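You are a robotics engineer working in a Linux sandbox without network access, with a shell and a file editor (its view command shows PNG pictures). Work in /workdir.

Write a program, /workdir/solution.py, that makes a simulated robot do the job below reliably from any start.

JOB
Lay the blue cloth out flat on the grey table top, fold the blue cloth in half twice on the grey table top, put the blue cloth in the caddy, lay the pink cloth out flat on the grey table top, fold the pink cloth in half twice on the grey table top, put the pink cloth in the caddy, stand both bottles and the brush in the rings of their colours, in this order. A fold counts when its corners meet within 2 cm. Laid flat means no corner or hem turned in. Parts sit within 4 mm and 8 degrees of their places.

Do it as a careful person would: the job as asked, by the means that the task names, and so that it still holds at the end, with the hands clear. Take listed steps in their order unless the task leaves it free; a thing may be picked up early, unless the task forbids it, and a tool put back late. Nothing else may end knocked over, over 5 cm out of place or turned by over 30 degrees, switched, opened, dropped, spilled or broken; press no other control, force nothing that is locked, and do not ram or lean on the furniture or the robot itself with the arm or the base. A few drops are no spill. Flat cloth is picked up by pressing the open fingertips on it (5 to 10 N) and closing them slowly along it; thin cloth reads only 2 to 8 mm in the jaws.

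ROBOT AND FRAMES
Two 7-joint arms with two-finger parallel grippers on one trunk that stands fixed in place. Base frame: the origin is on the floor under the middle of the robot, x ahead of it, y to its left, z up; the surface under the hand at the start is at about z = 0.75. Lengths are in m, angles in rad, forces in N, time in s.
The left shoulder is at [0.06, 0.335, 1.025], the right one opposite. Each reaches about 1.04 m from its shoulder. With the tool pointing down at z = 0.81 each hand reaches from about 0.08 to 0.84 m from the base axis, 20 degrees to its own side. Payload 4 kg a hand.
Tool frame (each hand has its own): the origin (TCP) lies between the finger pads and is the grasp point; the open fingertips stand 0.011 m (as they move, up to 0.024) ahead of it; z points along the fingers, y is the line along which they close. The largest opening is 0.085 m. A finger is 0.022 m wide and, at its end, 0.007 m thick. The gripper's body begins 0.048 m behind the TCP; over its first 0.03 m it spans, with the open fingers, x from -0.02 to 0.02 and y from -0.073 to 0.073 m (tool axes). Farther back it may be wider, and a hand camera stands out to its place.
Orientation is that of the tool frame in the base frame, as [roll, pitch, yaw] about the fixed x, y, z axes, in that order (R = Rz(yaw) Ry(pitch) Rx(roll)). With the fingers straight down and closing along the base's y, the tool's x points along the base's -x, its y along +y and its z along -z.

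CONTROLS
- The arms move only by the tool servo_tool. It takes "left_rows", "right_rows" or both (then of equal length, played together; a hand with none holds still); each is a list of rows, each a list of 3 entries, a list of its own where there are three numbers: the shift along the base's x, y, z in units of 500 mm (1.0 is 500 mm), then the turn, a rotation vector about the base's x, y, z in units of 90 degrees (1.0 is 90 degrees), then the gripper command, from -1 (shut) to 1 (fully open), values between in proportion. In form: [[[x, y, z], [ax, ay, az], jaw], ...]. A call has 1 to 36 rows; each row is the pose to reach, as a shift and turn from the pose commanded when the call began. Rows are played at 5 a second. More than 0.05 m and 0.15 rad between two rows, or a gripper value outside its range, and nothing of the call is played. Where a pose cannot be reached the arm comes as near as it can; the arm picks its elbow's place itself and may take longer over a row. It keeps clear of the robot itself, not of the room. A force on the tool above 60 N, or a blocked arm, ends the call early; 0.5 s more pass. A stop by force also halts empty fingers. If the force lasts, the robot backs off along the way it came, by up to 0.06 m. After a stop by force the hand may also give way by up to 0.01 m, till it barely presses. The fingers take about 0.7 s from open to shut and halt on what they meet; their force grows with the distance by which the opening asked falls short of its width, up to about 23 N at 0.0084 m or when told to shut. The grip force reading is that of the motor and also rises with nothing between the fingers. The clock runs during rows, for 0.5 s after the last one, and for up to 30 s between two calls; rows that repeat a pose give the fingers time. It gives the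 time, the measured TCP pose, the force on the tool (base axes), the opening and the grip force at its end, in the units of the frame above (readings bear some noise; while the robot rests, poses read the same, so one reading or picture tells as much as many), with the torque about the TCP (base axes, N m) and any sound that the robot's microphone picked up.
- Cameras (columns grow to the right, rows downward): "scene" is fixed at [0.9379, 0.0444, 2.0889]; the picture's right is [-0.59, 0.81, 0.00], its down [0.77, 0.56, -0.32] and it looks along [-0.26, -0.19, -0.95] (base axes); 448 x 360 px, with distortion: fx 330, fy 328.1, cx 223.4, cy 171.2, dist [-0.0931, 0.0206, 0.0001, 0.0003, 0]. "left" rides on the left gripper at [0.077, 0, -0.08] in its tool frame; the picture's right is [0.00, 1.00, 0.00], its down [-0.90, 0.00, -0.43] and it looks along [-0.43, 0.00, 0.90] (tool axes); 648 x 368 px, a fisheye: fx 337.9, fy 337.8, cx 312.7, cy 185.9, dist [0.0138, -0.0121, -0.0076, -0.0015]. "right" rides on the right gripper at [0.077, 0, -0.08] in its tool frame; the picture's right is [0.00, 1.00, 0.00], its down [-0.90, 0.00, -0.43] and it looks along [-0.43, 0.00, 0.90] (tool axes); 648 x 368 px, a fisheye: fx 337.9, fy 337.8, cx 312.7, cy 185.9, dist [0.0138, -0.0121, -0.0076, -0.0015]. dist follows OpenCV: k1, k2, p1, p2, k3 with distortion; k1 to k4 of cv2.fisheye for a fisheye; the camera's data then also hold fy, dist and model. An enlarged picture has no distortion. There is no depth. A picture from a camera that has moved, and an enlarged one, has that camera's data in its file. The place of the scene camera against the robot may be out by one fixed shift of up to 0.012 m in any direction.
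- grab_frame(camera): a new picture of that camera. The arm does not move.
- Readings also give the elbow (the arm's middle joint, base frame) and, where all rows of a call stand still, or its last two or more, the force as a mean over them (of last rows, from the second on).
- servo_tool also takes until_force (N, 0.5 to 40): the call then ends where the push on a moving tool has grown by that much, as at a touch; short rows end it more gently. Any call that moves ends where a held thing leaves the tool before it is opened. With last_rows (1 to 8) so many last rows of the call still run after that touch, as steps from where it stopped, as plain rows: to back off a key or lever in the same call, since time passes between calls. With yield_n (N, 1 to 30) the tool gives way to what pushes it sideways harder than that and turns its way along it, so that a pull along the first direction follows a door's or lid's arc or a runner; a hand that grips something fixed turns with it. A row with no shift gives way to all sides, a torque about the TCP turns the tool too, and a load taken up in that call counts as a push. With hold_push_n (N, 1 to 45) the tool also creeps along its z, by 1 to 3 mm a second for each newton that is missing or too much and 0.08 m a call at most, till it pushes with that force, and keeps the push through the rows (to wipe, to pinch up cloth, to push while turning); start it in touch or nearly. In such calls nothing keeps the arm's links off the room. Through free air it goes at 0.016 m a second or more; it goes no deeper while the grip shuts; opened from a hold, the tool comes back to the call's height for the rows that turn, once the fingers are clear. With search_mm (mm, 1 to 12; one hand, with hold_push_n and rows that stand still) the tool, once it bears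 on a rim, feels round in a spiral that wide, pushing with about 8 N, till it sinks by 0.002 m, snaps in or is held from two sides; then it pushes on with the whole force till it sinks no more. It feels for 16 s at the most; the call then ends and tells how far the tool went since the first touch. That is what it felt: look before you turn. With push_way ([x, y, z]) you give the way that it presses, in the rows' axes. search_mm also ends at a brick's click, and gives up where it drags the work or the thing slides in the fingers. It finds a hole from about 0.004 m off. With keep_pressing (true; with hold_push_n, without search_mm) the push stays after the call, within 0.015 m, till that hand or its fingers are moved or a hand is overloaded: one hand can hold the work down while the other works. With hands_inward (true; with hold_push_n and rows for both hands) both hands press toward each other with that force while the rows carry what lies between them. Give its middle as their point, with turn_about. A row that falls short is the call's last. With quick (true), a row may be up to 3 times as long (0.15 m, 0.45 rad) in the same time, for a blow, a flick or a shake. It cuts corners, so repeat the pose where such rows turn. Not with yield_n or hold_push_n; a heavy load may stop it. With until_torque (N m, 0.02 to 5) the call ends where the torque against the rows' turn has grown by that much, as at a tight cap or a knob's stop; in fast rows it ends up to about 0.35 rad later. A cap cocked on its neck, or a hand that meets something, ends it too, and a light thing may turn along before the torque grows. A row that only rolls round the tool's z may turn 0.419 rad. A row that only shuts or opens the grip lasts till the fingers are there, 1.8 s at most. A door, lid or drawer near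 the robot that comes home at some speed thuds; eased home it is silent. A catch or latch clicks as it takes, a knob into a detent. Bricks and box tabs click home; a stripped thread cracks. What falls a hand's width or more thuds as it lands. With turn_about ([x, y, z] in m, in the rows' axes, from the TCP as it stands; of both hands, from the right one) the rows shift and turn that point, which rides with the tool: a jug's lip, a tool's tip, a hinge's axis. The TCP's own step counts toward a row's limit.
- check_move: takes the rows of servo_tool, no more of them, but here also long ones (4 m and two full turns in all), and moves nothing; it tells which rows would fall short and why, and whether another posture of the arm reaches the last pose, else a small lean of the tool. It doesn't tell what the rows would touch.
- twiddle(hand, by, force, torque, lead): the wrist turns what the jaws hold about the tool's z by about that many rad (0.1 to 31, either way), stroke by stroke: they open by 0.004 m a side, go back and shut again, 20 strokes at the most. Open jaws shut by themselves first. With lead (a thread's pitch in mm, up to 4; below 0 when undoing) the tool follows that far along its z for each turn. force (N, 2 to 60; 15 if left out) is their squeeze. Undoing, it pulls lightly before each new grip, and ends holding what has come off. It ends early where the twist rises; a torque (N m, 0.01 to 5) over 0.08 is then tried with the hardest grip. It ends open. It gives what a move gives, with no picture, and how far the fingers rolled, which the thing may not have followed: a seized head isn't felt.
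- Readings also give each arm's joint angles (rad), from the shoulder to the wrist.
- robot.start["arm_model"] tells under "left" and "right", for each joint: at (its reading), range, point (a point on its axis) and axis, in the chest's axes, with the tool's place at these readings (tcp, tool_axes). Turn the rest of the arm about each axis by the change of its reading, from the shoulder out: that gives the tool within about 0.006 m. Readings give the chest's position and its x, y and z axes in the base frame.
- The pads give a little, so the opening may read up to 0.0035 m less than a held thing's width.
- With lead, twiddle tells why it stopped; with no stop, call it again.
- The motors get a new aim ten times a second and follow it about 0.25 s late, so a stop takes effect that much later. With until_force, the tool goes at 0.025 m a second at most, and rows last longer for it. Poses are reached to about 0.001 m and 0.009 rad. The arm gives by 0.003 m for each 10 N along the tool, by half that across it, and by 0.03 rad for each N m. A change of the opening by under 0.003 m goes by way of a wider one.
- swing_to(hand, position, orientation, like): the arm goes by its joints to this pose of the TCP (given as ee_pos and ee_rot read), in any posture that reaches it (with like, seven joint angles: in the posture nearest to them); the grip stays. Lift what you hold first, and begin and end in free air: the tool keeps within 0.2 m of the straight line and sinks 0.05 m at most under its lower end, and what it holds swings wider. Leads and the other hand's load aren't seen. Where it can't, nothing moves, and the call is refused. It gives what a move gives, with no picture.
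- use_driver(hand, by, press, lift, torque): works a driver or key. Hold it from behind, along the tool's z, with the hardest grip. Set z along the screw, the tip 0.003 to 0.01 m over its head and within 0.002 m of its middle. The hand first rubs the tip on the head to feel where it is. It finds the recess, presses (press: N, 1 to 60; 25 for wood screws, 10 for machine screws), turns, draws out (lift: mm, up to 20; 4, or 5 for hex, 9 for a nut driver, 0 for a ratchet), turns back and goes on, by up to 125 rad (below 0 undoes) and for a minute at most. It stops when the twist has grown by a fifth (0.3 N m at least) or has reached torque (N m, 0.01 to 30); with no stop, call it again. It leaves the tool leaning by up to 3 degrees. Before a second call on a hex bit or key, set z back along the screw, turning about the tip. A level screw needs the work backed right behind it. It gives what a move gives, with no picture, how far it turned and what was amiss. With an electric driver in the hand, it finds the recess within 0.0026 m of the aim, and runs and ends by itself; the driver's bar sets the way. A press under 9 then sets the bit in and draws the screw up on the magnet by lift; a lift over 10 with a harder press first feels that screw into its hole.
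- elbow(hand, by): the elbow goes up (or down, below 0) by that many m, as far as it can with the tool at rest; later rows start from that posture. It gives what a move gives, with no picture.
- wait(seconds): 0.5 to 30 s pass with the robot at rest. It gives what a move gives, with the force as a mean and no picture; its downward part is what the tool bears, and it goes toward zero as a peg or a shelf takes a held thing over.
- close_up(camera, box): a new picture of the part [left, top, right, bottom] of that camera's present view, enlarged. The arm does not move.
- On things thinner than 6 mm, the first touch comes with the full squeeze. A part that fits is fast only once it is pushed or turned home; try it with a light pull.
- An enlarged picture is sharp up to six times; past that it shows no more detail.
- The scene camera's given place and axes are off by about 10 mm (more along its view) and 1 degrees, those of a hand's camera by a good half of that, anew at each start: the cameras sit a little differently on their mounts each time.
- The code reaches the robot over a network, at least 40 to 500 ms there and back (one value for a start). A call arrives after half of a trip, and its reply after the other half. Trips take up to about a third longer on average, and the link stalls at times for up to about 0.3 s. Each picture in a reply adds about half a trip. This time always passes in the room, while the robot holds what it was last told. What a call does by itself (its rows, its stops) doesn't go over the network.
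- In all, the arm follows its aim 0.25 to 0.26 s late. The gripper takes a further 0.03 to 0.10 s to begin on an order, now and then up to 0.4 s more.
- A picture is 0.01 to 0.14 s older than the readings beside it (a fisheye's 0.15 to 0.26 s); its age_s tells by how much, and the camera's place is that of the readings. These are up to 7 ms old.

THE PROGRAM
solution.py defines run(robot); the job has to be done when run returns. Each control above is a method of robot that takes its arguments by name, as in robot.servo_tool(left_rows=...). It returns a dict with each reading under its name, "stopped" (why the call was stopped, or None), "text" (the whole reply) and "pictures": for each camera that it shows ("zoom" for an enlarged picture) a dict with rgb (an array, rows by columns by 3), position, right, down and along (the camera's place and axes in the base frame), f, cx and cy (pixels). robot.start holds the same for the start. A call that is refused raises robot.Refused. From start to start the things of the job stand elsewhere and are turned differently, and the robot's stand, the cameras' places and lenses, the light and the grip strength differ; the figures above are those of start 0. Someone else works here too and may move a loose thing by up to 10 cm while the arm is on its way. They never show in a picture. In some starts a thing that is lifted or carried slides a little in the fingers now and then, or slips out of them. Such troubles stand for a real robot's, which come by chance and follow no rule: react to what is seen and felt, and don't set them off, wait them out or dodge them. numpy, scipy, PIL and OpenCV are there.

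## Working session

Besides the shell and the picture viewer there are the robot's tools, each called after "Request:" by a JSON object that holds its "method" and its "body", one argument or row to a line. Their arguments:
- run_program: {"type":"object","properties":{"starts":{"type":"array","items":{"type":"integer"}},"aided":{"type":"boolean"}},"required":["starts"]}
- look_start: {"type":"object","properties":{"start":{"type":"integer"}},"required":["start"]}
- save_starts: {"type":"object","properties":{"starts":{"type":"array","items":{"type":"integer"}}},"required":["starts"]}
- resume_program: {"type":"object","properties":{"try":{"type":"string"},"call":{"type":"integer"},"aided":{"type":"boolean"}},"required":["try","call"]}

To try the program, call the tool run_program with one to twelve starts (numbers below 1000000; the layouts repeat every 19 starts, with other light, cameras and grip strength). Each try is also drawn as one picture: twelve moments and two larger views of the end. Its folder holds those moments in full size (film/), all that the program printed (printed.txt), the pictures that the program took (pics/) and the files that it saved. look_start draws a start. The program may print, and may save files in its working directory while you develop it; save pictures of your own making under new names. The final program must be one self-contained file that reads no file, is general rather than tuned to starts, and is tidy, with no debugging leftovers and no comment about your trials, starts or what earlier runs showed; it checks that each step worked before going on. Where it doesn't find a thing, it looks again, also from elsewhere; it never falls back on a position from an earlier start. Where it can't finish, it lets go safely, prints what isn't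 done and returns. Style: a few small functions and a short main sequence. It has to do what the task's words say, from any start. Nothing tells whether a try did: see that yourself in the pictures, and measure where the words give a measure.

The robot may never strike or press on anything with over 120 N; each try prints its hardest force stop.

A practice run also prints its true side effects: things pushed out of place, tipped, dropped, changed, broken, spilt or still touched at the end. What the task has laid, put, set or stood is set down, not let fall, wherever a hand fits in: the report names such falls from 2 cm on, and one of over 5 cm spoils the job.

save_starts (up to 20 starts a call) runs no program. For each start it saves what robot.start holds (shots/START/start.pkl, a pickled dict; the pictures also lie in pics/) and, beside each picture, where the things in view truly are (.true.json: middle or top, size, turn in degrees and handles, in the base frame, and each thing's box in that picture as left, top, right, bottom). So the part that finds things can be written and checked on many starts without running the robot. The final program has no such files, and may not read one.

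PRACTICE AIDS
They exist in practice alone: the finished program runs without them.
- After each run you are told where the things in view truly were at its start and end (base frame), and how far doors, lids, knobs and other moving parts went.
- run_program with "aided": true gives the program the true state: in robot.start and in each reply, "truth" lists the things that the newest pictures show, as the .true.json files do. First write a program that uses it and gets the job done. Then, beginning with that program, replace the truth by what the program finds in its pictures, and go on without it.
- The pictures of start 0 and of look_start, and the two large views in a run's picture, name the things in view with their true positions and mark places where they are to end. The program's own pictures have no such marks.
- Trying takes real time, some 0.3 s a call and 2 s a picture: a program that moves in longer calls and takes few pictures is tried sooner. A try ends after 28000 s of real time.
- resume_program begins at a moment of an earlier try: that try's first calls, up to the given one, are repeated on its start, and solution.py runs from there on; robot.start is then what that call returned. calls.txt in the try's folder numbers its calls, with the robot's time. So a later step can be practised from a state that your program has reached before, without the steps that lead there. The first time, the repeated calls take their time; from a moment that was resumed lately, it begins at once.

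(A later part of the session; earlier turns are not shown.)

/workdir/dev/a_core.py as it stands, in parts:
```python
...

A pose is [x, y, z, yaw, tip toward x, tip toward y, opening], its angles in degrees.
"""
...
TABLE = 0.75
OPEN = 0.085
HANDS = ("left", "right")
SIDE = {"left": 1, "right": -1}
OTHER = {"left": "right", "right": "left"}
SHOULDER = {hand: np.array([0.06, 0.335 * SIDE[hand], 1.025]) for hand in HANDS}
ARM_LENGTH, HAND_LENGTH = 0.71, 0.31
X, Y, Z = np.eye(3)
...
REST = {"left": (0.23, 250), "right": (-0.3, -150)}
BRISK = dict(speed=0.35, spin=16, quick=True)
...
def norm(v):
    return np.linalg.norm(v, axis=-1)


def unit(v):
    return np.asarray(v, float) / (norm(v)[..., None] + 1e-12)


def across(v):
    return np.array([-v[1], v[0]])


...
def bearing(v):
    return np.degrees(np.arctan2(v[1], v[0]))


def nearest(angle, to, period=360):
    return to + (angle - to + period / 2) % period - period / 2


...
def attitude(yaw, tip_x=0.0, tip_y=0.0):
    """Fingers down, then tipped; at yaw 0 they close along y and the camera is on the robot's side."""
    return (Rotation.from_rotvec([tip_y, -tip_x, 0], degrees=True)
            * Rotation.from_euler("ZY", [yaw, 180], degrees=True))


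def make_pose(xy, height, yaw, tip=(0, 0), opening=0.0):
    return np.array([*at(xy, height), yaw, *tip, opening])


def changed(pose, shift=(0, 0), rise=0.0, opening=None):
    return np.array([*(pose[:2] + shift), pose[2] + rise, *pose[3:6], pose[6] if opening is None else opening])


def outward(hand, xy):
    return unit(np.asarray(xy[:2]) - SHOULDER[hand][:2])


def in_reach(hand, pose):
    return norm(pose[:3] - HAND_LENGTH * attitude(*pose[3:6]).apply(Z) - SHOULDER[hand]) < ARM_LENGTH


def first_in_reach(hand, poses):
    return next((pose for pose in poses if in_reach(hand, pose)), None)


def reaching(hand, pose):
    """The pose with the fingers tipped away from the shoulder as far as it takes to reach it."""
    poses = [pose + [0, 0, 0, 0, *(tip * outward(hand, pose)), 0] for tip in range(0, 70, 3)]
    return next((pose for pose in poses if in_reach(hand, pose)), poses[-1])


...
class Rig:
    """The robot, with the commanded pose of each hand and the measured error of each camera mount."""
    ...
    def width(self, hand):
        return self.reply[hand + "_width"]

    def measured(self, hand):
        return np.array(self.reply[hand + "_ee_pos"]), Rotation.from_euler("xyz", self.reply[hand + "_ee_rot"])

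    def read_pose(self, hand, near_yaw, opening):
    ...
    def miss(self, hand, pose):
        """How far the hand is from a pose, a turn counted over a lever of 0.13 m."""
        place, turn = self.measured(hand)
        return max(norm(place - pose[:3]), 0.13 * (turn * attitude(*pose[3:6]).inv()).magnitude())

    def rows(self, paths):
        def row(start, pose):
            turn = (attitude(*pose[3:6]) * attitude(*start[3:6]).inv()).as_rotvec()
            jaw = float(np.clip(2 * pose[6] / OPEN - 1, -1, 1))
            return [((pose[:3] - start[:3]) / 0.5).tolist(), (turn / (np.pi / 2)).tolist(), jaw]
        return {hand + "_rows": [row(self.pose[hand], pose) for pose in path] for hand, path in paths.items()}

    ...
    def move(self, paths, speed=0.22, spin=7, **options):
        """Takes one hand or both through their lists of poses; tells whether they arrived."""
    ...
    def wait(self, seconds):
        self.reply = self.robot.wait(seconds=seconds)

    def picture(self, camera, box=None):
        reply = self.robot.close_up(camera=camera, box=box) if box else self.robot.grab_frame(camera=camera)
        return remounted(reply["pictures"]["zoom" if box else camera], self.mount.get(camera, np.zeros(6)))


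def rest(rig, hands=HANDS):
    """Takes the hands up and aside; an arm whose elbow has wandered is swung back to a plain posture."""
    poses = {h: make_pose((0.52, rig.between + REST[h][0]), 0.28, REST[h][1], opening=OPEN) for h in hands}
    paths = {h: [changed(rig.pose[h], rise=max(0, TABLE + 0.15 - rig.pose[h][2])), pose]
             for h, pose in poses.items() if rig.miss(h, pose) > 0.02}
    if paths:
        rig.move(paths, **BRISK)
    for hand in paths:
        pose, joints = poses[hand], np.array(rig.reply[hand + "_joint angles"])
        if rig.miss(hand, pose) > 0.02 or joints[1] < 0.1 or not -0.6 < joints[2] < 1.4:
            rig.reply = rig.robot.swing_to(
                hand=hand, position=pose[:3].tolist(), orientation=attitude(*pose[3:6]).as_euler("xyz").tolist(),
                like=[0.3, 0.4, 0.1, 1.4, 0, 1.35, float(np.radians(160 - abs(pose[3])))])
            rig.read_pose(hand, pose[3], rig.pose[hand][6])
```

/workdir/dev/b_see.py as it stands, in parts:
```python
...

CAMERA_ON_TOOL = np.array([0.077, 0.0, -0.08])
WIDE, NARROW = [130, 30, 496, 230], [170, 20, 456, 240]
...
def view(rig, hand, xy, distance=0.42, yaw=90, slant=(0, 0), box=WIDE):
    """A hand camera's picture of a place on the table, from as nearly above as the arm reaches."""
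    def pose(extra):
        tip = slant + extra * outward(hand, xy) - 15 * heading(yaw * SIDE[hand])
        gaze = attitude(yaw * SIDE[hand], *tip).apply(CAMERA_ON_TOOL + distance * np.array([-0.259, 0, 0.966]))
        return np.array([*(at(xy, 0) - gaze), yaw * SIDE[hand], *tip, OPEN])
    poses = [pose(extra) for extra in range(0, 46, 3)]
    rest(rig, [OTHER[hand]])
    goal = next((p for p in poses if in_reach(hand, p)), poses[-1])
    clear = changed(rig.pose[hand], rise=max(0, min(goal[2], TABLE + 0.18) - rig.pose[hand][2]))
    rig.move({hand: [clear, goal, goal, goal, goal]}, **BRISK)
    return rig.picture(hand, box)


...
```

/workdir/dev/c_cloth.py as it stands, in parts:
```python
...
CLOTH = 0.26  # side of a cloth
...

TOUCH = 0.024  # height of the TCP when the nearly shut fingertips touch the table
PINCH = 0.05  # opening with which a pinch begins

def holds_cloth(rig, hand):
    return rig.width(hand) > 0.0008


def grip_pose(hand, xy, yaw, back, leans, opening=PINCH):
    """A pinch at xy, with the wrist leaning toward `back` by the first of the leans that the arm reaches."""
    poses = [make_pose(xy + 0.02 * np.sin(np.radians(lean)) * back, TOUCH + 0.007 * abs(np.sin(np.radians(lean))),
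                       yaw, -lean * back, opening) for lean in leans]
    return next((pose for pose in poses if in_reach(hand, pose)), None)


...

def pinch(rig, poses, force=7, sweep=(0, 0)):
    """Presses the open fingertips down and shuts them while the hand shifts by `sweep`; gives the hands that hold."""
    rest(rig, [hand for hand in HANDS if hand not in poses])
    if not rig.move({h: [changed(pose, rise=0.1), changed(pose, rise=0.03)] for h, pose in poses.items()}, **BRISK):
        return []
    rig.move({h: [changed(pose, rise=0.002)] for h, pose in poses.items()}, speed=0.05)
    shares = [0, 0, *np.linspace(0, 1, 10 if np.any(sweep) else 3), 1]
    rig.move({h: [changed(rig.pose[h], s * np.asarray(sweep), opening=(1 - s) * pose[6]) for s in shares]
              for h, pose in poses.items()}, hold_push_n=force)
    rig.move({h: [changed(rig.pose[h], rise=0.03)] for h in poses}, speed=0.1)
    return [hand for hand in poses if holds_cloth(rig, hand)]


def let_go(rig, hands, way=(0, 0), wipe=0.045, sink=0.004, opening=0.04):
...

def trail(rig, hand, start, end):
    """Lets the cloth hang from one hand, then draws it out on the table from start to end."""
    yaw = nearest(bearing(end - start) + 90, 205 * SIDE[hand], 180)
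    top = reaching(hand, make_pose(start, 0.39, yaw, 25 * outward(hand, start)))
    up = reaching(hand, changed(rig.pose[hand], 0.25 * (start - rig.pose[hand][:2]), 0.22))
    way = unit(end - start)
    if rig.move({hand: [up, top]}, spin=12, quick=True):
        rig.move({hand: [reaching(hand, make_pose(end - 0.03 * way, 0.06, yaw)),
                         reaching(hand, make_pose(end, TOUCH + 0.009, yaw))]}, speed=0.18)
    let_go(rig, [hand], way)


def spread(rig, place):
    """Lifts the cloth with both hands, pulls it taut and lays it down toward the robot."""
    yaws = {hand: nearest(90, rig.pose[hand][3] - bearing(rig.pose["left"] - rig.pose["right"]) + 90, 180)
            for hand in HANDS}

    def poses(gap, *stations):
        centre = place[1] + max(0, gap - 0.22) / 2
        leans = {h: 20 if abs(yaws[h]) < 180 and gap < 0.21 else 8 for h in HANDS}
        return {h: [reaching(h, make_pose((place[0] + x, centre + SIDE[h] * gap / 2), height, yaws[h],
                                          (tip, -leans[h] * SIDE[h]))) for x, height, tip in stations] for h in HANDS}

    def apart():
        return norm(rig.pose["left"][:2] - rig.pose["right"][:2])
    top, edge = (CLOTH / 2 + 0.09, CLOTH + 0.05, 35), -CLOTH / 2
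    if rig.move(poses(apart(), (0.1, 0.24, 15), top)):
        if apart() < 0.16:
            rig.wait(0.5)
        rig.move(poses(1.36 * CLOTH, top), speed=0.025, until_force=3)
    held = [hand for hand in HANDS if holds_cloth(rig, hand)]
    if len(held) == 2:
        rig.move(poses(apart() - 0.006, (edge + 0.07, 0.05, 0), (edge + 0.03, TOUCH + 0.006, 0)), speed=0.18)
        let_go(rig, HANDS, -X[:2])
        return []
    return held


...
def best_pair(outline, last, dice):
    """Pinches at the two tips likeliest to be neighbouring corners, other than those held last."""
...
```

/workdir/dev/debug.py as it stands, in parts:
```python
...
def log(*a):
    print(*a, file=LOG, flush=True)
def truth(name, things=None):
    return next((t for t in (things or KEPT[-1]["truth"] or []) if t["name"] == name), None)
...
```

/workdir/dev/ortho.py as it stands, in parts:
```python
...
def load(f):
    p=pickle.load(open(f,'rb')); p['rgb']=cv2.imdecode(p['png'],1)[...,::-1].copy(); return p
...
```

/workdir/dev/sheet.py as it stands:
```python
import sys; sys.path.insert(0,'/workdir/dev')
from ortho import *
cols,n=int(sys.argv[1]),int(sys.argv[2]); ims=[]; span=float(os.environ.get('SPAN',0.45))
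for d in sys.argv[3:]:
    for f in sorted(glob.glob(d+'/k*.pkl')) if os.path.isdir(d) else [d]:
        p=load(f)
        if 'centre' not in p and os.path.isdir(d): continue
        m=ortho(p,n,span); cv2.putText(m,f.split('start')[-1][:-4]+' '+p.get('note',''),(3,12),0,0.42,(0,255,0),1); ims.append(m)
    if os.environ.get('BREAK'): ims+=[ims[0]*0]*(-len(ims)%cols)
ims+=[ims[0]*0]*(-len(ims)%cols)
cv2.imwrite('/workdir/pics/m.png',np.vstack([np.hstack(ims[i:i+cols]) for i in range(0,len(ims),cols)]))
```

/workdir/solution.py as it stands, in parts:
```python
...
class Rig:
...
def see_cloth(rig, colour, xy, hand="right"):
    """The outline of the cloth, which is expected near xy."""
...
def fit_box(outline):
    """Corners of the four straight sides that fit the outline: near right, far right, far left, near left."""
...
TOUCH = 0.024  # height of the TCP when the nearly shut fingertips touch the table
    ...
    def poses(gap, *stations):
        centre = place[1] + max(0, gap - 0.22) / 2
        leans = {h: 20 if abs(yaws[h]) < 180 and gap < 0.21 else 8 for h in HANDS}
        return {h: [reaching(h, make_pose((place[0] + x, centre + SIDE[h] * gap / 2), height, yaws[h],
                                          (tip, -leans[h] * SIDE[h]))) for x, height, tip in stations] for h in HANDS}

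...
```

View /workdir/start0/pics/000_scene.png

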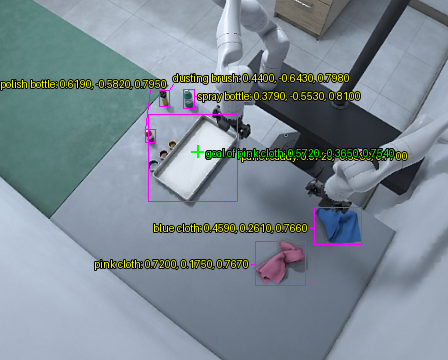

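```bash
cd /workdir; ls runs/011_start2 runs/010_start2 runs/010_start5; cat runs/011_start2/log.txt | cut -c1-230; SPAN=0.4 python3 dev/sheet.py 4 400 runs/011_start2; python3 -c "
import json;print(json.dumps(json.load(open('shots/0/pics/000_scene.true.json')),indent=None))" ; ls shots/0 shots/0/pics
```

```text
runs/010_start2:
calls.txt
film
film.png
k000.pkl
k001.pkl
k002.pkl
k003.pkl
k004.pkl
k005.pkl
k006.pkl
k007.pkl
k008.pkl
k009.pkl
k010.pkl
k011.pkl
k012.pkl
log.txt
pics
printed.txt
solution.py

runs/010_start5:
calls.txt
film
film.png
k000.pkl
k001.pkl
k002.pkl
k003.pkl
k004.pkl
k005.pkl
k006.pkl
k007.pkl
k008.pkl
k009.pkl
k010.pkl
k011.pkl
k012.pkl
log.txt
pics
printed.txt
solution.py

runs/011_start2:
calls.txt
film
film.png
k000.pkl
k001.pkl
k002.pkl
k003.pkl
k004.pkl
k005.pkl
log.txt
pics
printed.txt
solution.py
   #1 t=181 w1 rest left 0.520 0.355 1.030 250 0 0 0.085 miss 2 w 0.0851 F [-0.1, 0.3, -0.1] q 0.5 0.5 0.9 1.5 -0.3 1.4 -0.8 elb 0.25  
   #2 t=182 w2 view right 0.530 0.071 1.073 -90 -0 15 0.085 miss 1 w 0.0853 F [-1.1, -0.5, -0.4] q 0.5 0.7 -0.2 0.9 -0.1 1.4 0.9 elb -0.21  
   #3 pic 0 right
see_cloth (, pink, [0.53, 0.125]) -> arr
SEEN k000 #3 t=182 pink cover 0.98 [[258, 250, 252, 267], [1, 3, 0, 1], 8] [[0.391, -0.004, 0.762], [0.643, 0.018, 0.751], [0.633, 0.278, 0.751], [0.387, 0.262, 0.765]] 0.93 0.765
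   #4 t=187 w6 pinch left 0.625 0.260 0.804 272 0 -4 0.050 miss 2 w 0.0504 F [-0.1, 0.6, 0.0] q 0.5 0.9 0.7 1.4 -0.7 1.1 -1.2 elb 0.18  
   #4 t=187 w6 pinch right 0.633 0.035 0.804 -268 -0 4 0.050 miss 1 w 0.0503 F [-0.4, 0.4, 0.1] q 0.9 1.3 1.3 0.9 -1.3 1.5 -1.6 elb -0.02  
   #5 t=189 w8 pinch left 0.625 0.260 0.776 272 0 -4 0.050 miss 2 w 0.0504 F [-0.2, -0.5, 0.6] q 0.5 1.0 0.7 1.4 -0.8 1.0 -1.2 elb 0.18  
   #5 t=189 w8 pinch right 0.633 0.035 0.776 -268 -0 4 0.050 miss 1 w 0.0503 F [0.1, -0.1, 0.9] q 0.9 1.3 1.3 0.9 -1.3 1.5 -1.6 elb -0.01  
   #6 t=193 w17 pinch left 0.625 0.260 0.776 272 0 -4 0.000 miss 2 w 0.0021 F [-1.1, 0.2, 6.4] q 0.5 1.0 0.7 1.4 -0.8 1.0 -1.2 elb 0.18  
   #6 t=193 w17 pinch right 0.633 0.035 0.776 -268 -0 4 0.000 miss 2 w 0.0016 F [-0.6, 0.9, 6.8] q 0.9 1.3 1.3 0.9 -1.3 1.5 -1.6 elb -0.01  
   #7 t=195 w20 pinch left 0.625 0.260 0.806 272 0 -4 0.000 miss 6 w 0.0021 F [-0.4, -0.8, 0.1] q 0.5 0.9 0.7 1.4 -0.7 1.1 -1.2 elb 0.19  
   #7 t=195 w20 pinch right 0.633 0.035 0.806 -268 -0 4 0.000 miss 6 w 0.0016 F [0.3, 0.2, -0.4] q 0.9 1.3 1.3 0.9 -1.2 1.5 -1.6 elb -0.02  
pinch (, {left: [0.6249, 0.2597, 0.7745, 271.9671, 0.1373, -3.9976, 0.05], right: [0.6326, 0.0351, 0.7745, -268.0329, -0.1373, 3.9976, 0.05]}) -> (left, right)
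WIDTHS [0.0021, 0.0016]
   #8 t=198 w28 spread left 0.750 0.238 1.060 270 35 -8 0.000 miss 1 w 0.0021 F [0.5, 0.3, 0.6] q 0.5 0.6 0.8 1.3 -0.8 0.8 -1.2 elb 0.21  
   #8 t=198 w28 spread right 0.750 0.015 1.060 -270 35 8 0.000 miss 2 w 0.0016 F [1.0, -0.4, -0.5] q 1.0 1.0 1.5 0.9 -1.2 1.2 -1.6 elb -0.03  
   #9 t=199 w31 spread left 0.750 0.369 1.060 270 35 -8 0.000 miss 122 w 0.0021 F [-0.8, -1.3, -0.2] q 0.5 0.6 0.8 1.3 -0.8 0.8 -1.1 elb 0.22 NOTOK in row 4 (right hand): the force on the tool changed by as much as was a
   #9 t=199 w31 spread right 0.750 0.015 1.060 -270 35 8 0.000 miss 4 w 0.0016 F [-0.1, 1.9, 0.3] q 1.0 1.0 1.5 0.9 -1.3 1.2 -1.6 elb -0.03 NOTOK in row 4 (right hand): the force on the tool changed by as much as was a
   #10 t=203 w41 spread left 0.430 0.237 0.780 270 0 -8 0.000 miss 1 w 0.0021 F [0.3, 0.4, 0.3] q 0.6 0.7 0.6 2.1 -0.9 0.6 -0.9 elb 0.20  
   #10 t=203 w41 spread right 0.430 0.015 0.780 -270 0 8 0.000 miss 2 w 0.0016 F [-0.3, 0.8, 1.6] q 1.4 1.1 1.3 1.8 -1.3 1.3 -1.3 elb 0.04  
   #11 t=207 w46 let_go left 0.365 0.237 0.820 270 0 -8 0.040 miss 2 w 0.0399 F [-1.0, 0.8, -0.5] q 0.7 0.5 0.7 2.3 -0.8 0.6 -1.0 elb 0.22  
   #11 t=207 w46 let_go right 0.365 0.015 0.820 -270 0 8 0.040 miss 1 w 0.0397 F [0.9, 1.0, -1.1] q 1.6 1.0 1.4 1.9 -1.2 1.3 -1.3 elb 0.03  
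spread (, [0.53, 0.125]) -> ()
   #12 t=208 w47 rest left 0.520 0.355 1.030 250 0 0 0.085 miss 2 w 0.0853 F [-0.4, 0.2, 0.7] q 0.5 0.5 0.8 1.5 -0.3 1.4 -0.9 elb 0.25  
   #13 t=213 w50 view right 0.530 0.071 1.073 -90 -0 15 0.085 miss 1 w 0.0851 F [-0.4, -0.8, -0.2] q 0.3 0.8 -0.8 0.9 0.4 1.5 0.7 elb -0.26  
   #14 pic 1 right
see_cloth (, pink, [0.53, 0.125]) -> arr
SEEN k001 #14 t=213 pink cover 0.96 [[262, 270, 246, 243], [15, 5, 2, 6], 16] [[0.665, 0.0, 0.751], [0.422, 0.01, 0.769], [0.399, 0.256, 0.759], [0.645, 0.268, 0.751]] 0.93 0.769
   #15 t=216 w53 pinch left 0.410 0.225 0.804 272 0 -0 0.040 miss 1 w 0.04 F [-0.3, 0.2, 0.0] q 0.8 0.6 0.7 2.1 -0.7 0.7 -1.2 elb 0.16  
   #15 t=216 w53 pinch right 0.413 0.018 0.804 -268 -0 0 0.040 miss 2 w 0.0399 F [0.4, -0.3, 0.4] q 1.4 1.0 1.2 1.7 -1.0 1.2 -1.5 elb 0.03  
   #16 t=218 w54 pinch left 0.410 0.225 0.776 272 0 -0 0.040 miss 1 w 0.04 F [-0.7, 0.2, -0.2] q 0.7 0.7 0.6 2.1 -0.7 0.6 -1.2 elb 0.15  
   #16 t=218 w54 pinch right 0.413 0.018 0.776 -268 -0 0 0.040 miss 1 w 0.0399 F [0.0, -0.3, 0.3] q 1.4 1.1 1.1 1.7 -1.1 1.1 -1.5 elb 0.03  
   #17 t=221 w60 pinch left 0.430 0.226 0.776 272 0 -0 0.000 miss 1 w 0.0028 F [-1.7, -1.6, 7.6] q 0.7 0.7 0.6 2.1 -0.7 0.6 -1.2 elb 0.15  
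   #17 t=221 w60 pinch right 0.433 0.019 0.776 -268 -0 0 0.000 miss 1 w 0.0022 F [-1.7, 0.7, 6.6] q 1.4 1.1 1.1 1.6 -1.1 1.1 -1.5 elb 0.03  
   #18 t=222 w62 pinch left 0.430 0.226 0.806 272 0 -0 0.000 miss 4 w 0.0022 F [-0.6, 0.5, 1.3] q 0.8 0.6 0.7 2.1 -0.7 0.7 -1.2 elb 0.16  
   #18 t=222 w62 pinch right 0.433 0.019 0.806 -268 -0 0 0.000 miss 5 w 0.0016 F [0.0, -1.0, 0.9] q 1.4 1.0 1.1 1.6 -1.0 1.2 -1.5 elb 0.03  
pinch (, {left: [0.4097, 0.2251, 0.774, 272.4793, 0.0, -0.0, 0.04], right: [0.4133, 0.0179, 0.774, -267.5207, -0.0, 0.0, 0.04]}, 8, [0.02, 0.0009]) -> (left, right)
WIDTHS [0.0022, 0.0016]
   #19 t=225 w69 fold left 0.616 0.247 0.778 273 -0 0 0.000 miss 4 w 0.0022 F [-0.4, -4.8, -0.1] q 0.5 1.0 0.7 1.4 -0.7 1.0 -1.3 elb 0.17  
   #19 t=225 w69 fold right 0.636 0.013 0.777 -268 0 0 0.000 miss 4 w 0.0016 F [-0.3, 5.7, 0.8] q 0.9 1.3 1.1 0.9 -1.0 1.4 -1.7 elb -0.03  
   #20 t=229 w77 let_go left 0.687 0.247 0.819 272 -0 -0 0.040 miss 4 w 0.0396 F [-0.1, 0.2, 0.1] q 0.4 1.0 0.7 1.1 -0.6 1.2 -1.4 elb 0.19  
   #20 t=229 w77 let_go right 0.705 0.020 0.819 -267 -0 0 0.040 miss 4 w 0.0404 F [-0.5, 0.1, -0.9] q 0.5 1.4 1.1 0.0 -1.1 1.7 -2.0 elb -0.13  
   #21 t=231 w78 rest left 0.520 0.355 1.030 250 0 0 0.085 miss 2 w 0.0847 F [-0.6, -0.4, 0.2] q 0.4 0.4 0.8 1.5 -0.3 1.4 -0.9 elb 0.26  
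   #22 t=232 w78 view right 0.582 0.060 1.071 -90 2 17 0.085 miss 402 w 0.0404 F [1.2, 0.0, -0.6] q 0.5 1.4 1.1 0.0 -1.1 1.7 -2.0 elb -0.14 NOTOK 
   #23 pic 2 right
   #24 t=234 w81 view right 0.635 -0.010 1.071 -90 3 17 0.085 miss 402 w 0.0852 F [-0.2, 0.3, -0.4] q 0.5 1.4 1.1 0.0 -1.1 1.7 -2.0 elb -0.13 NOTOK 
   #25 pic 3 right
   #26 t=236 w83 view right 0.636 0.003 1.071 -90 2 17 0.085 miss 402 w 0.0852 F [-0.1, 0.0, 0.8] q 0.5 1.3 1.1 0.0 -1.1 1.8 -2.0 elb -0.13 NOTOK 
   #27 pic 4 right
   #28 t=239 w85 view right 0.637 0.016 1.071 -90 2 17 0.085 miss 402 w 0.0852 F [-0.5, 0.1, 0.8] q 0.5 1.3 1.1 0.0 -1.1 1.8 -2.0 elb -0.14 NOTOK 
   #29 pic 5 right
{"time_s": 0.0, "things": [{"name": "blue cloth", "centre": [0.459, 0.261, 0.766], "corners": [[0.382, 0.318, 0.757], [0.468, 0.179, 0.751], [0.549, 0.28, 0.765], [0.472, 0.394, 0.752]], "top_z": 0.798, "own_corners": [[0.471, 0.272, 0.751], [0.48, 0.179, 0.751], [0.438, 0.265, 0.786], [0.472, 0.394, 0.752]], "lies_open": 0.31, "box": [314, 207, 361, 244]}, {"name": "grey table top", "top": [0.75, -0.1, 0.75], "size": [1.19, 0.79], "yaw": 90.0}, {"name": "caddy", "top": [0.572, -0.365, 0.754], "size": [0.18, 0.344], "yaw": -90.0}, {"name": "pink cloth", "centre": [0.72, 0.175, 0.767], "corners": [[0.664, 0.125, 0.764], [0.809, 0.103, 0.76], [0.837, 0.171, 0.752], [0.665, 0.233, 0.78]], "top_z": 0.811, "own_corners": [[0.639, 0.203, 0.751], [0.68, 0.13, 0.751], [0.837, 0.171, 0.752], [0.807, 0.206, 0.754]], "lies_open": 0.22, "box": [255, 241, 305, 285]}, {"name": "spray bottle", "centre": [0.379, -0.553, 0.81], "size": [0.038, 0.038, 0.121], "yaw": 123.0, "tilt": 0, "foot_top_z": [0.75, 0.871], "box": [183, 89, 194, 108]}, {"name": "polish bottle", "centre": [0.619, -0.582, 0.795], "size": [0.03, 0.03, 0.09], "yaw": -88.0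, "tilt": 0, "foot_top_z": [0.75, 0.84], "box": [145, 129, 155, 142]}, {"name": "dusting brush", "centre": [0.44, -0.643, 0.798], "size": [0.034, 0.034, 0.096], "yaw": -67.0, "tilt": 0, "foot_top_z": [0.75, 0.846], "box": [159, 90, 169, 106]}, {"name": "panel caddy", "centre": [0.572, -0.388, 0.77], "size": [0.237, 0.355, 0.04], "yaw": -90.0, "tilt": 0, "foot_top_z": [0.75, 0.79], "box": [148, 114, 237, 201]}]}
shots/0:
pics
start.pkl

shots/0/pics:
000_left.json
000_left.png
000_left.true.json
000_right.json
000_right.png
000_right.true.json
000_scene.json
000_scene.png
000_scene.true.json
```

View /workdir/pics/m.png

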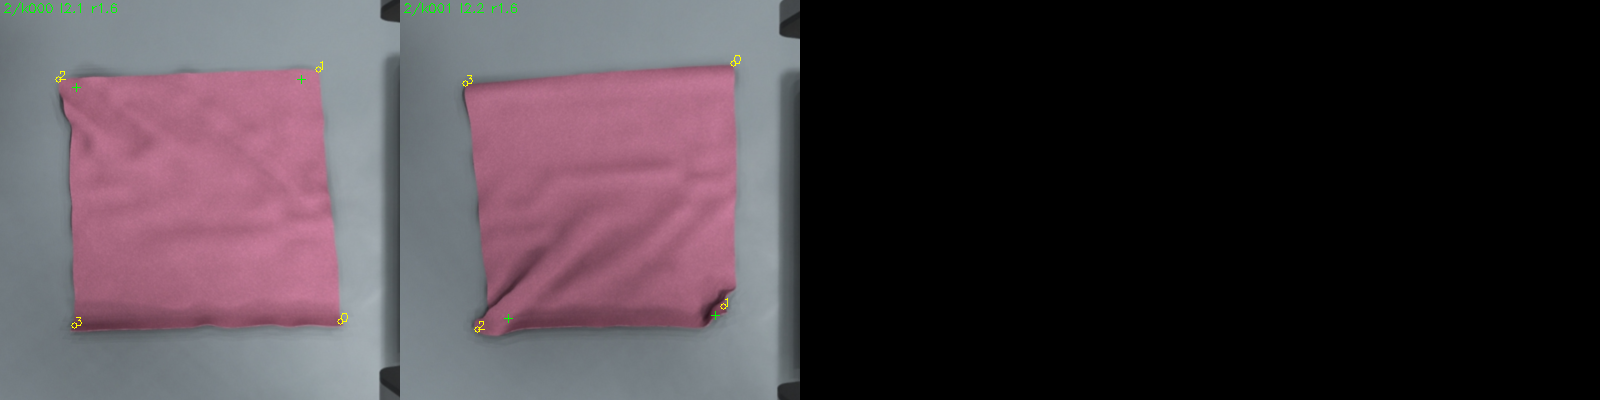

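```bash
cd /workdir; python3 - <<'E'
import re
s=open('dev/a_core.py').read()
s=s.replace('''def first_in_reach(hand, poses):
    return next((pose for pose in poses if in_reach(hand, pose)), None)


''','')
s=s.replace('''def rest(rig, hands=HANDS):''','''def travel(rig, goals, height=0.15):
    """Takes hands briskly to their goals by way of a safe height; tells whether they arrived."""
    def above(hand, pose):
        return reaching(hand, changed(pose, rise=max(0, TABLE + height - pose[2])))
    return rig.move({h: [above(h, rig.pose[h]), above(h, goal), goal] for h, goal in goals.items()}, **BRISK)


def rest(rig, hands=HANDS):''')
s=s.replace('''    paths = {h: [changed(rig.pose[h], rise=max(0, TABLE + 0.15 - rig.pose[h][2])), pose]
             for h, pose in poses.items() if rig.miss(h, pose) > 0.02}
    if paths:
        rig.move(paths, **BRISK)
    for hand in paths:
        pose, joints = poses[hand], np.array(rig.reply[hand + "_joint angles"])
''','''    poses = {h: pose for h, pose in poses.items() if rig.miss(h, pose) > 0.02}
    if poses:
        travel(rig, poses)
    for hand, pose in poses.items():
        joints = np.array(rig.reply[hand + "_joint angles"])
''')
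open('dev/a_core.py','w').write(s)
s=open('dev/b_see.py').read()
s=s.replace('''    clear = changed(rig.pose[hand], rise=max(0, min(goal[2], TABLE + 0.18) - rig.pose[hand][2]))
    rig.move({hand: [clear, goal, goal, goal, goal]}, **BRISK)
''','''    travel(rig, {hand: goal})
    rig.wait(0.5)
''')
open('dev/b_see.py','w').write(s)
E
cat > dev/e9.py <<'E'

ROUNDS = 6
def tell(rig, s):
    rig.picture("scene"); t = truth("pink cloth"); print(s, t and (t["own_corners"], t["lies_open"], t["top_z"]))
def run(robot):
    rig = Rig(robot)
    rig.mount["right"] = np.array([0.0032, -0.0002, 0.0051, -0.0059, -0.0042, 0.0057])
    caddy = np.array([0.472, -0.165]); colour = "pink"
    place = np.array([max(0.53, caddy[0] - 0.04), caddy[1] + 0.29]); rig.between = place[1]
    o = see_cloth(rig, colour, place)
    nr, fr, fl, nl = fit_box(o)
    tell(rig, "start")
    for inset, force, n in ((0.012, 3, 1), (0.012, 20, 10), (0.08, 5, 1)):
        P = dict(left=make_pose(nl + [0.004, -inset], TOUCH + 0.03, 270, (0, -10)), right=make_pose(nr + [0.004, inset], TOUCH + 0.03, -270, (0, 10)))
        travel(rig, P, 0.1)
        rig.move({h: [changed(p, rise=-0.027)] for h, p in P.items()}, speed=0.05)
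        rig.move({h: [rig.pose[h]] * (n + 2) for h in P}, hold_push_n=force)
        print(rig.reply["left_ee_pos"], rig.reply["right_ee_pos"], rig.reply["left_wrist_force"], rig.reply["right_wrist_force"])
        tell(rig, "pressed")
        rig.picture("left")
        rig.move({h: [p] for h, p in P.items()}, speed=0.1)
        tell(rig, "lifted")
        o = see_cloth(rig, colour, place)
E
cat dev/[a-d]_*.py dev/e9.py dev/debug.py > solution.py
```

```text
(no output)
```

Request:
{"method": "resume_program", "body": {
  "try": "010_start2",
  "call": 67,
  "aided": true
}}

```text
start 2: the program ran to its end; ended at 233 s after 38 calls; force stops 0; side effects: none; picture: runs/012_start2/film.png
truly, at the start (base frame, m): blue cloth middle [0.361, 0.48, 0.768], its own corners [[0.378, 0.494, 0.751], [0.392, 0.423, 0.761], [0.373, 0.483, 0.801], [0.404, 0.559, 0.751]], 27% lying open; grey table top top [0.65, 0.1, 0.75], turned 90.0 degrees; caddy top [0.472, -0.165, 0.754], turned -90.0 degrees; pink cloth middle [0.599, 0.326, 0.767], its own corners [[0.555, 0.405, 0.751], [0.559, 0.308, 0.751], [0.698, 0.228, 0.751], [0.672, 0.368, 0.757]], 28% lying open; spray bottle middle [0.287, -0.34, 0.81], turned -95.0 degrees; polish bottle middle [0.52, -0.365, 0.795], turned 34.0 degrees; dusting brush middle [0.481, -0.429, 0.798], turned 127.0 degrees; panel caddy middle [0.472, -0.188, 0.77], turned -90.0 degrees
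truly, at the end (base frame, m): blue cloth middle [0.361, 0.48, 0.768], its own corners [[0.378, 0.494, 0.751], [0.392, 0.423, 0.761], [0.373, 0.483, 0.801], [0.404, 0.559, 0.751]], 27% lying open; grey table top top [0.65, 0.1, 0.75], turned 90.0 degrees; caddy top [0.472, -0.165, 0.754], turned -90.0 degrees; pink cloth middle [0.513, 0.137, 0.753], its own corners [[0.39, -0.002, 0.761], [0.643, 0.018, 0.751], [0.633, 0.278, 0.751], [0.387, 0.261, 0.761]], 93% lying open; spray bottle middle [0.287, -0.34, 0.81], turned -95.0 degrees; polish bottle middle [0.52, -0.365, 0.795], turned 34.0 degrees; dusting brush middle [0.481, -0.429, 0.798], turned 127.0 degrees; panel caddy middle [0.472, -0.188, 0.77], turned -90.0 degrees
start ([[0.391, -0.004, 0.762], [0.643, 0.018, 0.751], [0.633, 0.278, 0.751], [0.387, 0.262, 0.765]], 0.93, 0.765)
[0.3847, 0.2477, 0.7762] [0.3921, 0.0064, 0.7765] [0.0, 0.4, 3.7] [-1.0, -0.4, 4.3]
pressed ([[0.386, -0.003, 0.75], [0.643, 0.018, 0.751], [0.633, 0.278, 0.751], [0.386, 0.261, 0.75]], 0.93, 0.761)
lifted ([[0.391, -0.003, 0.761], [0.643, 0.018, 0.751], [0.633, 0.278, 0.751], [0.388, 0.262, 0.762]], 0.93, 0.763)
[0.3851, 0.2478, 0.776] [0.3933, 0.008, 0.7759] [-3.9, 3.3, 20.5] [-1.4, -3.6, 20.1]
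pressed ([[0.389, -0.002, 0.75], [0.643, 0.018, 0.751], [0.633, 0.278, 0.751], [0.386, 0.263, 0.75]], 0.93, 0.761)
lifted ([[0.391, -0.002, 0.761], [0.643, 0.018, 0.751], [0.633, 0.278, 0.751], [0.388, 0.262, 0.762]], 0.93, 0.762)
[0.3856, 0.1803, 0.7762] [0.3923, 0.0748, 0.7764] [-1.4, 0.6, 6.5] [0.2, -0.7, 5.8]
pressed ([[0.388, -0.001, 0.759], [0.643, 0.018, 0.751], [0.633, 0.278, 0.751], [0.386, 0.26, 0.762]], 0.93, 0.762)
lifted ([[0.39, -0.002, 0.761], [0.643, 0.018, 0.751], [0.633, 0.278, 0.751], [0.387, 0.261, 0.761]], 0.93, 0.762)
```

```bash
cd /workdir; grep -h SEEN runs/010*/log.txt runs/012*/log.txt | awk '{print $7, $(NF-1), $NF}' | sort -n | tr '\n' ';'; BREAK=1 SPAN=0.34 python3 dev/sheet.py 9 210 runs/010_start2 runs/010_start5 runs/010_start7 runs/010_start16
```

```text
0.20 0.2 0.816;0.23 0.22 0.811;0.24 0.24 0.81;0.25 0.24 0.81;0.27 0.26 0.799;0.27 0.26 0.809;0.30 0.29 0.788;0.30 0.29 0.797;0.31 0.28 0.815;0.31 0.29 0.804;0.31 0.29 0.804;0.31 0.29 0.809;0.32 0.31 0.803;0.32 0.31 0.803;0.33 0.33 0.787;0.34 0.33 0.787;0.41 0.41 0.78;0.43 0.42 0.782;0.44 0.42 0.78;0.45 0.42 0.78;0.46 0.44 0.783;0.51 0.49 0.771;0.51 0.49 0.789;0.51 0.5 0.778;0.52 0.51 0.774;0.53 0.51 0.774;0.53 0.52 0.764;0.54 0.53 0.772;0.56 0.53 0.777;0.56 0.53 0.787;0.60 0.58 0.772;0.61 0.58 0.781;0.61 0.6 0.775;0.76 0.73 0.772;0.76 0.73 0.775;0.78 0.74 0.767;0.85 0.82 0.774;0.89 0.85 0.77;0.94 0.9 0.767;0.96 0.92 0.763;0.97 0.92 0.767;0.97 0.93 0.762;0.97 0.93 0.762;0.97 0.93 0.763;0.97 0.93 0.764;0.98 0.93 0.765;0.98 0.93 0.765;0.99 0.94 0.764;1.00 0.95 0.763;1.00 0.95 0.766;
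```

View /workdir/pics/m.png

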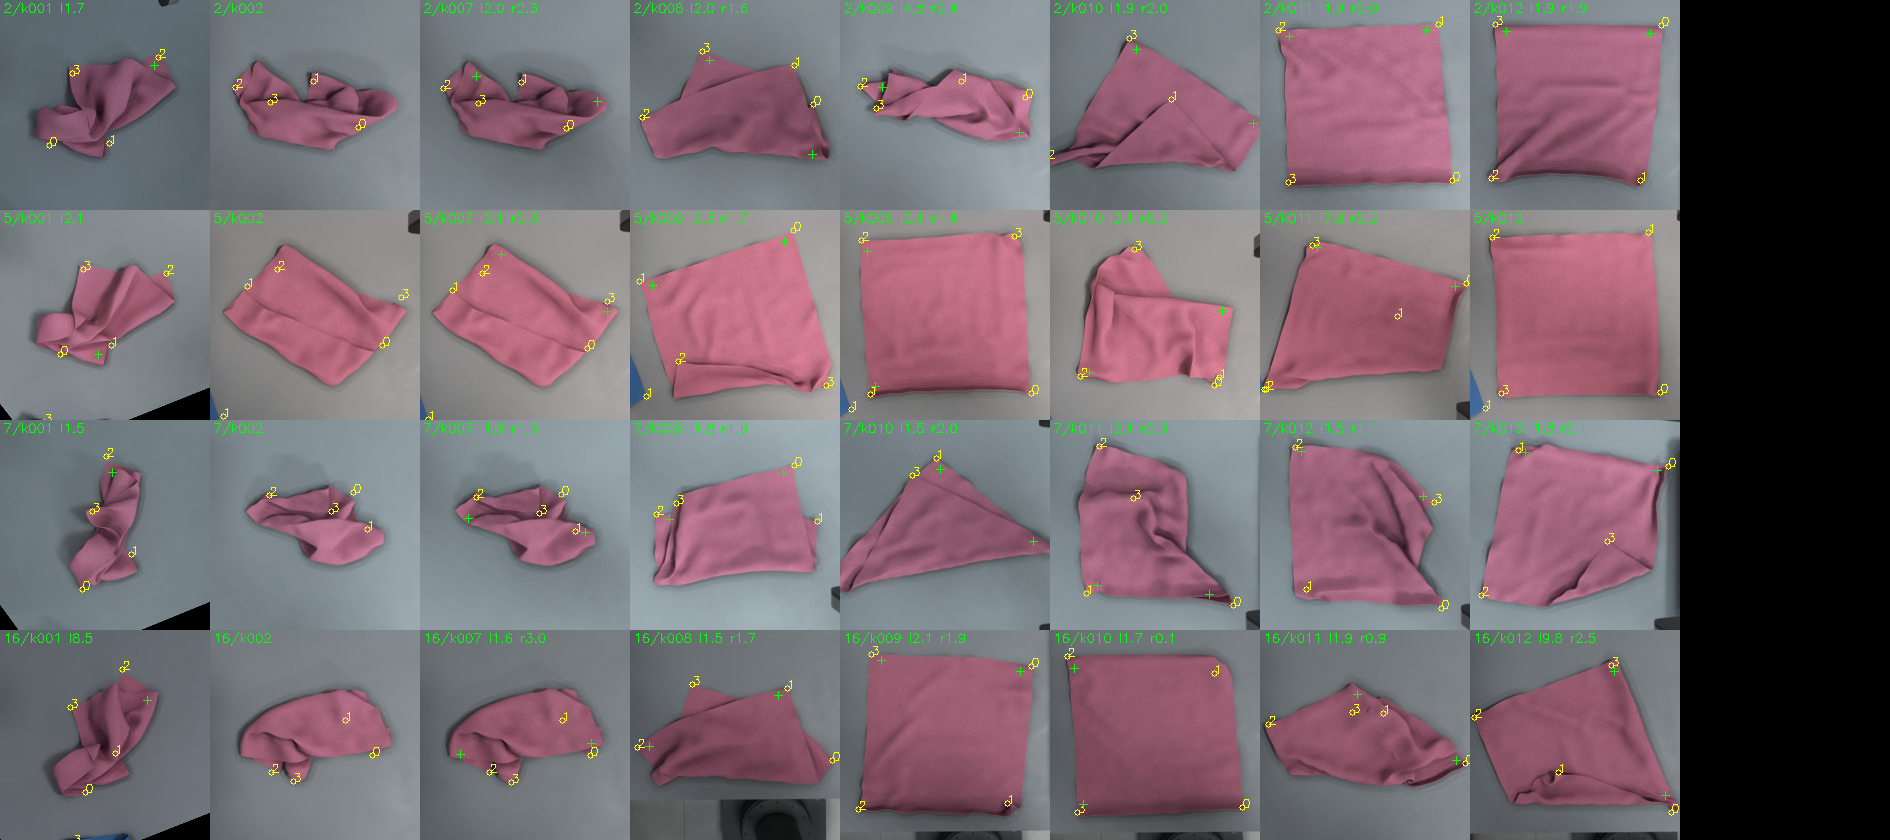

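```bash
cd /workdir; mkdir -p dev/old; mv dev/base.py dev/e[1-9]*.py dev/cal.py dev/old/; cp dev/[a-d]_*.py dev/old/; python3 - <<'E'
def sub(f, *pairs):
    s=open(f).read()
    for a,b in pairs:
        assert a in s, (f,a)
        s=s.replace(a,b)
    open(f,'w').write(s)
open('dev/sub.py','w').write('''def sub(f, *pairs):
    f='/workdir/dev/'+f; s=open(f).read()
    for a,b in pairs:
        assert a in s, (f,a)
        s=s.replace(a,b)
    open(f,'w').write(s)
def redo(f, name, text):
    import re
    f='/workdir/dev/'+f; s=open(f).read()
    m=re.search(r'^def %s\\(.*?(?=^\\S|\\Z)' % name, s[0:], re.S|re.M)
    i=s.index('\\ndef %s(' % name)+1
    m=re.search(r'\\n\\n\\n(?=\\S)', s[i:]); j=i+m.start() if m else len(s)-1
    s=s[:i]+text.strip('\\n')+s[j:] if text.strip() else s[:i-3]+s[j:]
    open(f,'w').write(s)
''')
sub('dev/a_core.py',
('A pose is [x, y, z, yaw, tip toward x, tip toward y, opening], its angles in degrees.','A pose is [x, y, z of the shut fingertips, yaw, tip toward x, tip toward y, opening], its angles in degrees.'),
('ARM_LENGTH, HAND_LENGTH = 0.71, 0.31','ARM_LENGTH, HAND_LENGTH, FINGERTIP = 0.715, 0.334, 0.024'),
('''def in_reach(hand, pose):
    return norm(pose[:3] - HAND_LENGTH * attitude(*pose[3:6]).apply(Z) - SHOULDER[hand]) < ARM_LENGTH
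''','''def behind(pose, distance):
    return pose[:3] - distance * attitude(*pose[3:6]).apply(Z)


def stretch(hand, pose):
    return norm(behind(pose, HAND_LENGTH) - SHOULDER[hand])


def in_reach(hand, pose):
    return stretch(hand, pose) < ARM_LENGTH
'''),
('''def changed(pose, shift=(0, 0), rise=0.0, opening=None):
    return np.array([*(pose[:2] + shift), pose[2] + rise, *pose[3:6], pose[6] if opening is None else opening])
''','''def changed(pose, shift=(0, 0), rise=0.0, tip=(0, 0), opening=None):
    return pose + [*shift, rise, 0, *tip, 0 if opening is None else opening - pose[6]]
'''),
('pose + [0, 0, 0, 0, *(tip * outward(hand, pose)), 0] for tip','changed(pose, tip=tip * outward(hand, pose)) for tip'),
('''        return np.array(self.reply[hand + "_ee_pos"]), Rotation.from_euler("xyz", self.reply[hand + "_ee_rot"])
''','''        turn = Rotation.from_euler("xyz", self.reply[hand + "_ee_rot"])
        return self.reply[hand + "_ee_pos"] + FINGERTIP * turn.apply(Z), turn
'''),
('''            jaw = float(np.clip(2 * pose[6] / OPEN - 1, -1, 1))
            return [((pose[:3] - start[:3]) / 0.5).tolist(), (turn / (np.pi / 2)).tolist(), jaw]
''','''            shift, jaw = behind(pose, FINGERTIP) - behind(start, FINGERTIP), np.clip(2 * pose[6] / OPEN - 1, -1, 1)
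            return [(shift / 0.5).tolist(), (turn / (np.pi / 2)).tolist(), float(jaw)]
'''),
('height=0.15','height=0.12'),(', 0.28, REST',', 0.26, REST'))
sub('dev/b_see.py',('np.array([0.077, 0.0, -0.08])','np.array([0.077, 0.0, -0.08 - FINGERTIP])'))
E
python3 - <<'E'
import sys; sys.path.insert(0,'/workdir/dev')
from sub import *
f='c_cloth.py'
sub(f,('TOUCH = 0.024  # height of the TCP when the nearly shut fingertips touch the table\n','SLANT = 28  # the fingers lay cloth down at this slant, since a right-angled bend leaves a crease\n'))
redo(f,'grip_pose','''
def leaning(xy, yaw, back, lean, opening=0.0):
    """Fingertips on the table at xy, the wrist leaning toward `back`."""
    return make_pose(xy, 0.011 * abs(np.sin(np.radians(lean))), yaw, -lean * back, opening)


def grip_pose(hand, xy, yaw, back, leans):
    """A pinch at xy with the first of the leans that the arm reaches."""
    poses = [leaning(xy, yaw, back, lean, PINCH) for lean in leans]
    return next((pose for pose in poses if in_reach(hand, pose)), None)
''')
redo(f,'pinch','''
def pinch(rig, poses, force=7, sweep=(0, 0)):
    """Presses the open fingertips down and shuts them while the hand shifts by `sweep`; gives the hands that hold."""
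    rest(rig, [hand for hand in HANDS if hand not in poses])
    if not travel(rig, {h: changed(pose, rise=0.03) for h, pose in poses.items()}):
        return []
    rig.move({h: [changed(pose, rise=0.002)] for h, pose in poses.items()}, speed=0.05)
    shares = [0, 0, *np.linspace(0, 1, 10 if np.any(sweep) else 3), 1]
    rig.move({h: [changed(rig.pose[h], s * np.asarray(sweep), opening=(1 - s) * pose[6]) for s in shares]
              for h, pose in poses.items()}, hold_push_n=force)
    rig.move({h: [changed(rig.pose[h], rise=0.02)] for h in poses}, speed=0.1)
    return [hand for hand in poses if holds_cloth(rig, hand)]
''')
redo(f,'let_go','''
def let_go(rig, poses, way, wipe=0.045, opening=0.035):
    """Opens away from the cloth at these poses, and strokes the pinched hem out along `way` with the inner finger."""
    stations = ((0, 0), (0, 0), (wipe, 0), (wipe, 0), (wipe, 0.03))
    rig.move({h: [changed(rig.pose[h], 0.005 * way, 0.002, opening=0.012 + rig.width(h))] * 3
              + [changed(pose, (opening / 2 + shift) * way, rise, opening=opening) for shift, rise in stations]
              for h, pose in poses.items()}, speed=0.07)
''')
redo(f,'trail','''
def trail(rig, hand, start, end):
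    """Lets the cloth hang from one hand, then draws it out on the table from start to end."""
    way, yaw = unit(end - start), nearest(bearing(end - start) + 90, 205 * SIDE[hand], 180)
    up = changed(rig.pose[hand], 0.25 * (start - rig.pose[hand][:2]), 0.22)
    top = make_pose(start, 0.37, yaw, 25 * outward(hand, start))
    if rig.move({hand: [reaching(hand, up), reaching(hand, top)]}, spin=12, quick=True):
        rig.move({hand: [reaching(hand, make_pose(end - 0.03 * way, 0.036, yaw)),
                         reaching(hand, make_pose(end, 0.009, yaw))]}, speed=0.18)
    let_go(rig, {hand: changed(rig.pose[hand], rise=0.0003 * abs(rig.pose[hand][4:6] @ way))}, way)
''')
sub(f,('CLOTH + 0.05, 35)','CLOTH + 0.03, 35)'),('(CLOTH / 2 + 0.09,','(CLOTH / 2 + 0.07,'),('(0.1, 0.24, 15)','(0.08, 0.22, 20)'),
('''        rig.move(poses(apart() - 0.006, (edge + 0.07, 0.05, 0), (edge + 0.03, TOUCH + 0.006, 0)), speed=0.18)
        let_go(rig, HANDS, -X[:2])
''','''        down = poses(apart() - SLACK, (edge + 0.07, 0.03, SLANT), (edge + 0.03, 0.009, SLANT), (edge + 0.03, 0.006, 0))
        rig.move({hand: path[:2] for hand, path in down.items()}, speed=0.18)
        let_go(rig, {hand: path[2] for hand, path in down.items()}, -X[:2])
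'''))
E
cat > dev/d_fold.py <<'E'


# ---------------------------------------------------------------- folding

def fold_poses(corners, goals, depth):
    """For each hand the pose that clamps its corner `depth` from the edge and the one that lays it on its goal.

    Of the leans that keep the hands apart, those are taken that stretch the arms least; gives that stretch too.
    """
    way, plans = unit(sum(goals.values()) - sum(corners.values())), []
    wide = norm(corners["left"] - corners["right"]) > 0.2
    for leans in itertools.product(range(-4, 33, 4), repeat=2):
        takes, lays = {}, {}
        for hand, lean in zip(HANDS, leans):
            back = across(way) * np.sign((corners[hand] - corners[OTHER[hand]]) @ across(way))
            yaw = nearest(bearing(-back), 140 * SIDE[hand])
            takes[hand] = leaning(corners[hand] + depth * way - 0.018 * back, yaw, back, lean)
            slack = max(0, norm(goals["left"] - goals["right"]) - norm(corners["left"] - corners["right"])) / 2
            lays[hand] = leaning(goals[hand] - depth * way - (0.019 + slack) * back, yaw, back, lean)
        worst = max(stretch(h, pose) for h in HANDS
                    for pose in (changed(takes[h], -0.02 * way), changed(lays[h], tip=-SLANT * way)))
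        if sum(leans) >= (0 if wide else 20):
            plans.append((max(worst, 0.69) + 1e-6 * np.dot(leans, leans), takes, lays, way))
    return min(plans, key=lambda plan: plan[0])


def take_edge(rig, clamps, way, depth, force):
    """Gathers all layers of an edge: the inner finger stays and clamps them, the outer one sweeps them in."""
    opening = depth + 0.01
    return pinch(rig, {h: changed(pose, -way * opening / 2, opening=opening) for h, pose in clamps.items()},
                 force, way * opening / 2)


def fold(rig, choices, depth, force, clear):
    _, takes, lays, way = min((fold_poses(dict(zip(HANDS, corners)), dict(zip(HANDS, goals)), depth)
                               for corners, goals in choices), key=lambda plan: plan[0])
    held = take_edge(rig, takes, way, depth, force)
    arc = ((0.2, 0.05, 0), (0.5, 0.07, 0.4), (0.8, 0.045, 1), (1, 0.012, 1), (1, 0.003, 1))
    rig.move({h: [changed(takes[h], share * (lays[h] - takes[h])[:2], height + clear, -slant * SLANT * way)
                  for share, height, slant in arc] for h in HANDS}, speed=0.12)
    let_go(rig, {h: changed(lays[h], rise=clear) for h in HANDS}, way, depth + 0.012)
E
cat > dev/e10.py <<'E'

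ROUNDS = 6
SLACK = 0.008
def run(robot):
    rig = Rig(robot)
    rig.mount["right"] = np.array([0.0032, -0.0002, 0.0051, -0.0059, -0.0042, 0.0057])
    caddy = np.array([0.472, -0.165]); colour = "pink"
    place = np.array([0.59, caddy[1] + 0.3]); rig.between = place[1]
    o = see_cloth(rig, colour, place - [0.06, 0])
    for k in range(2):
        nr, fr, fl, nl = fit_box(o)
        pinch(rig, best_pair(o, np.array([nr, nl]), lambda: 0))
        spread(rig, place)
        o = see_cloth(rig, colour, place)
    nr, fr, fl, nl = fit_box(o)
    fold(rig, [((fl, fr), (nl, nr))], 0.03, 8, 0.007)
    o = see_cloth(rig, colour, place + [-0.065, 0])
    nr, fr, fl, nl = fit_box(o)
    fold(rig, [((fr, nr), (fl, nl)), ((nr, fr), (nl, fl)), ((fl, nl), (fr, nr)), ((nl, fl), (nr, fr))], 0.04, 12, 0.012)
    o = see_cloth(rig, colour, place + [-0.065, 0.0])
E
cat dev/[a-d]_*.py dev/e10.py dev/debug.py > solution.py; python3 -c "import solution"; rm -f log.txt
cat > dev/show.sh <<'E'
cd /workdir; n=$(ls -d runs/* | tail -1 | cut -c6-8); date
for d in runs/${n}_*; do echo $d; grep -hE "SEEN|WIDTHS|NOTOK|SWING|SOUND|NOTE" $d/log.txt | grep -v "changed by as much" | cut -c1-200; done
BREAK=1 SPAN=${3:-0.34} python3 dev/sheet.py ${1:-5} ${2:-320} runs/${n}_*
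E
```

```text
(no output)
```

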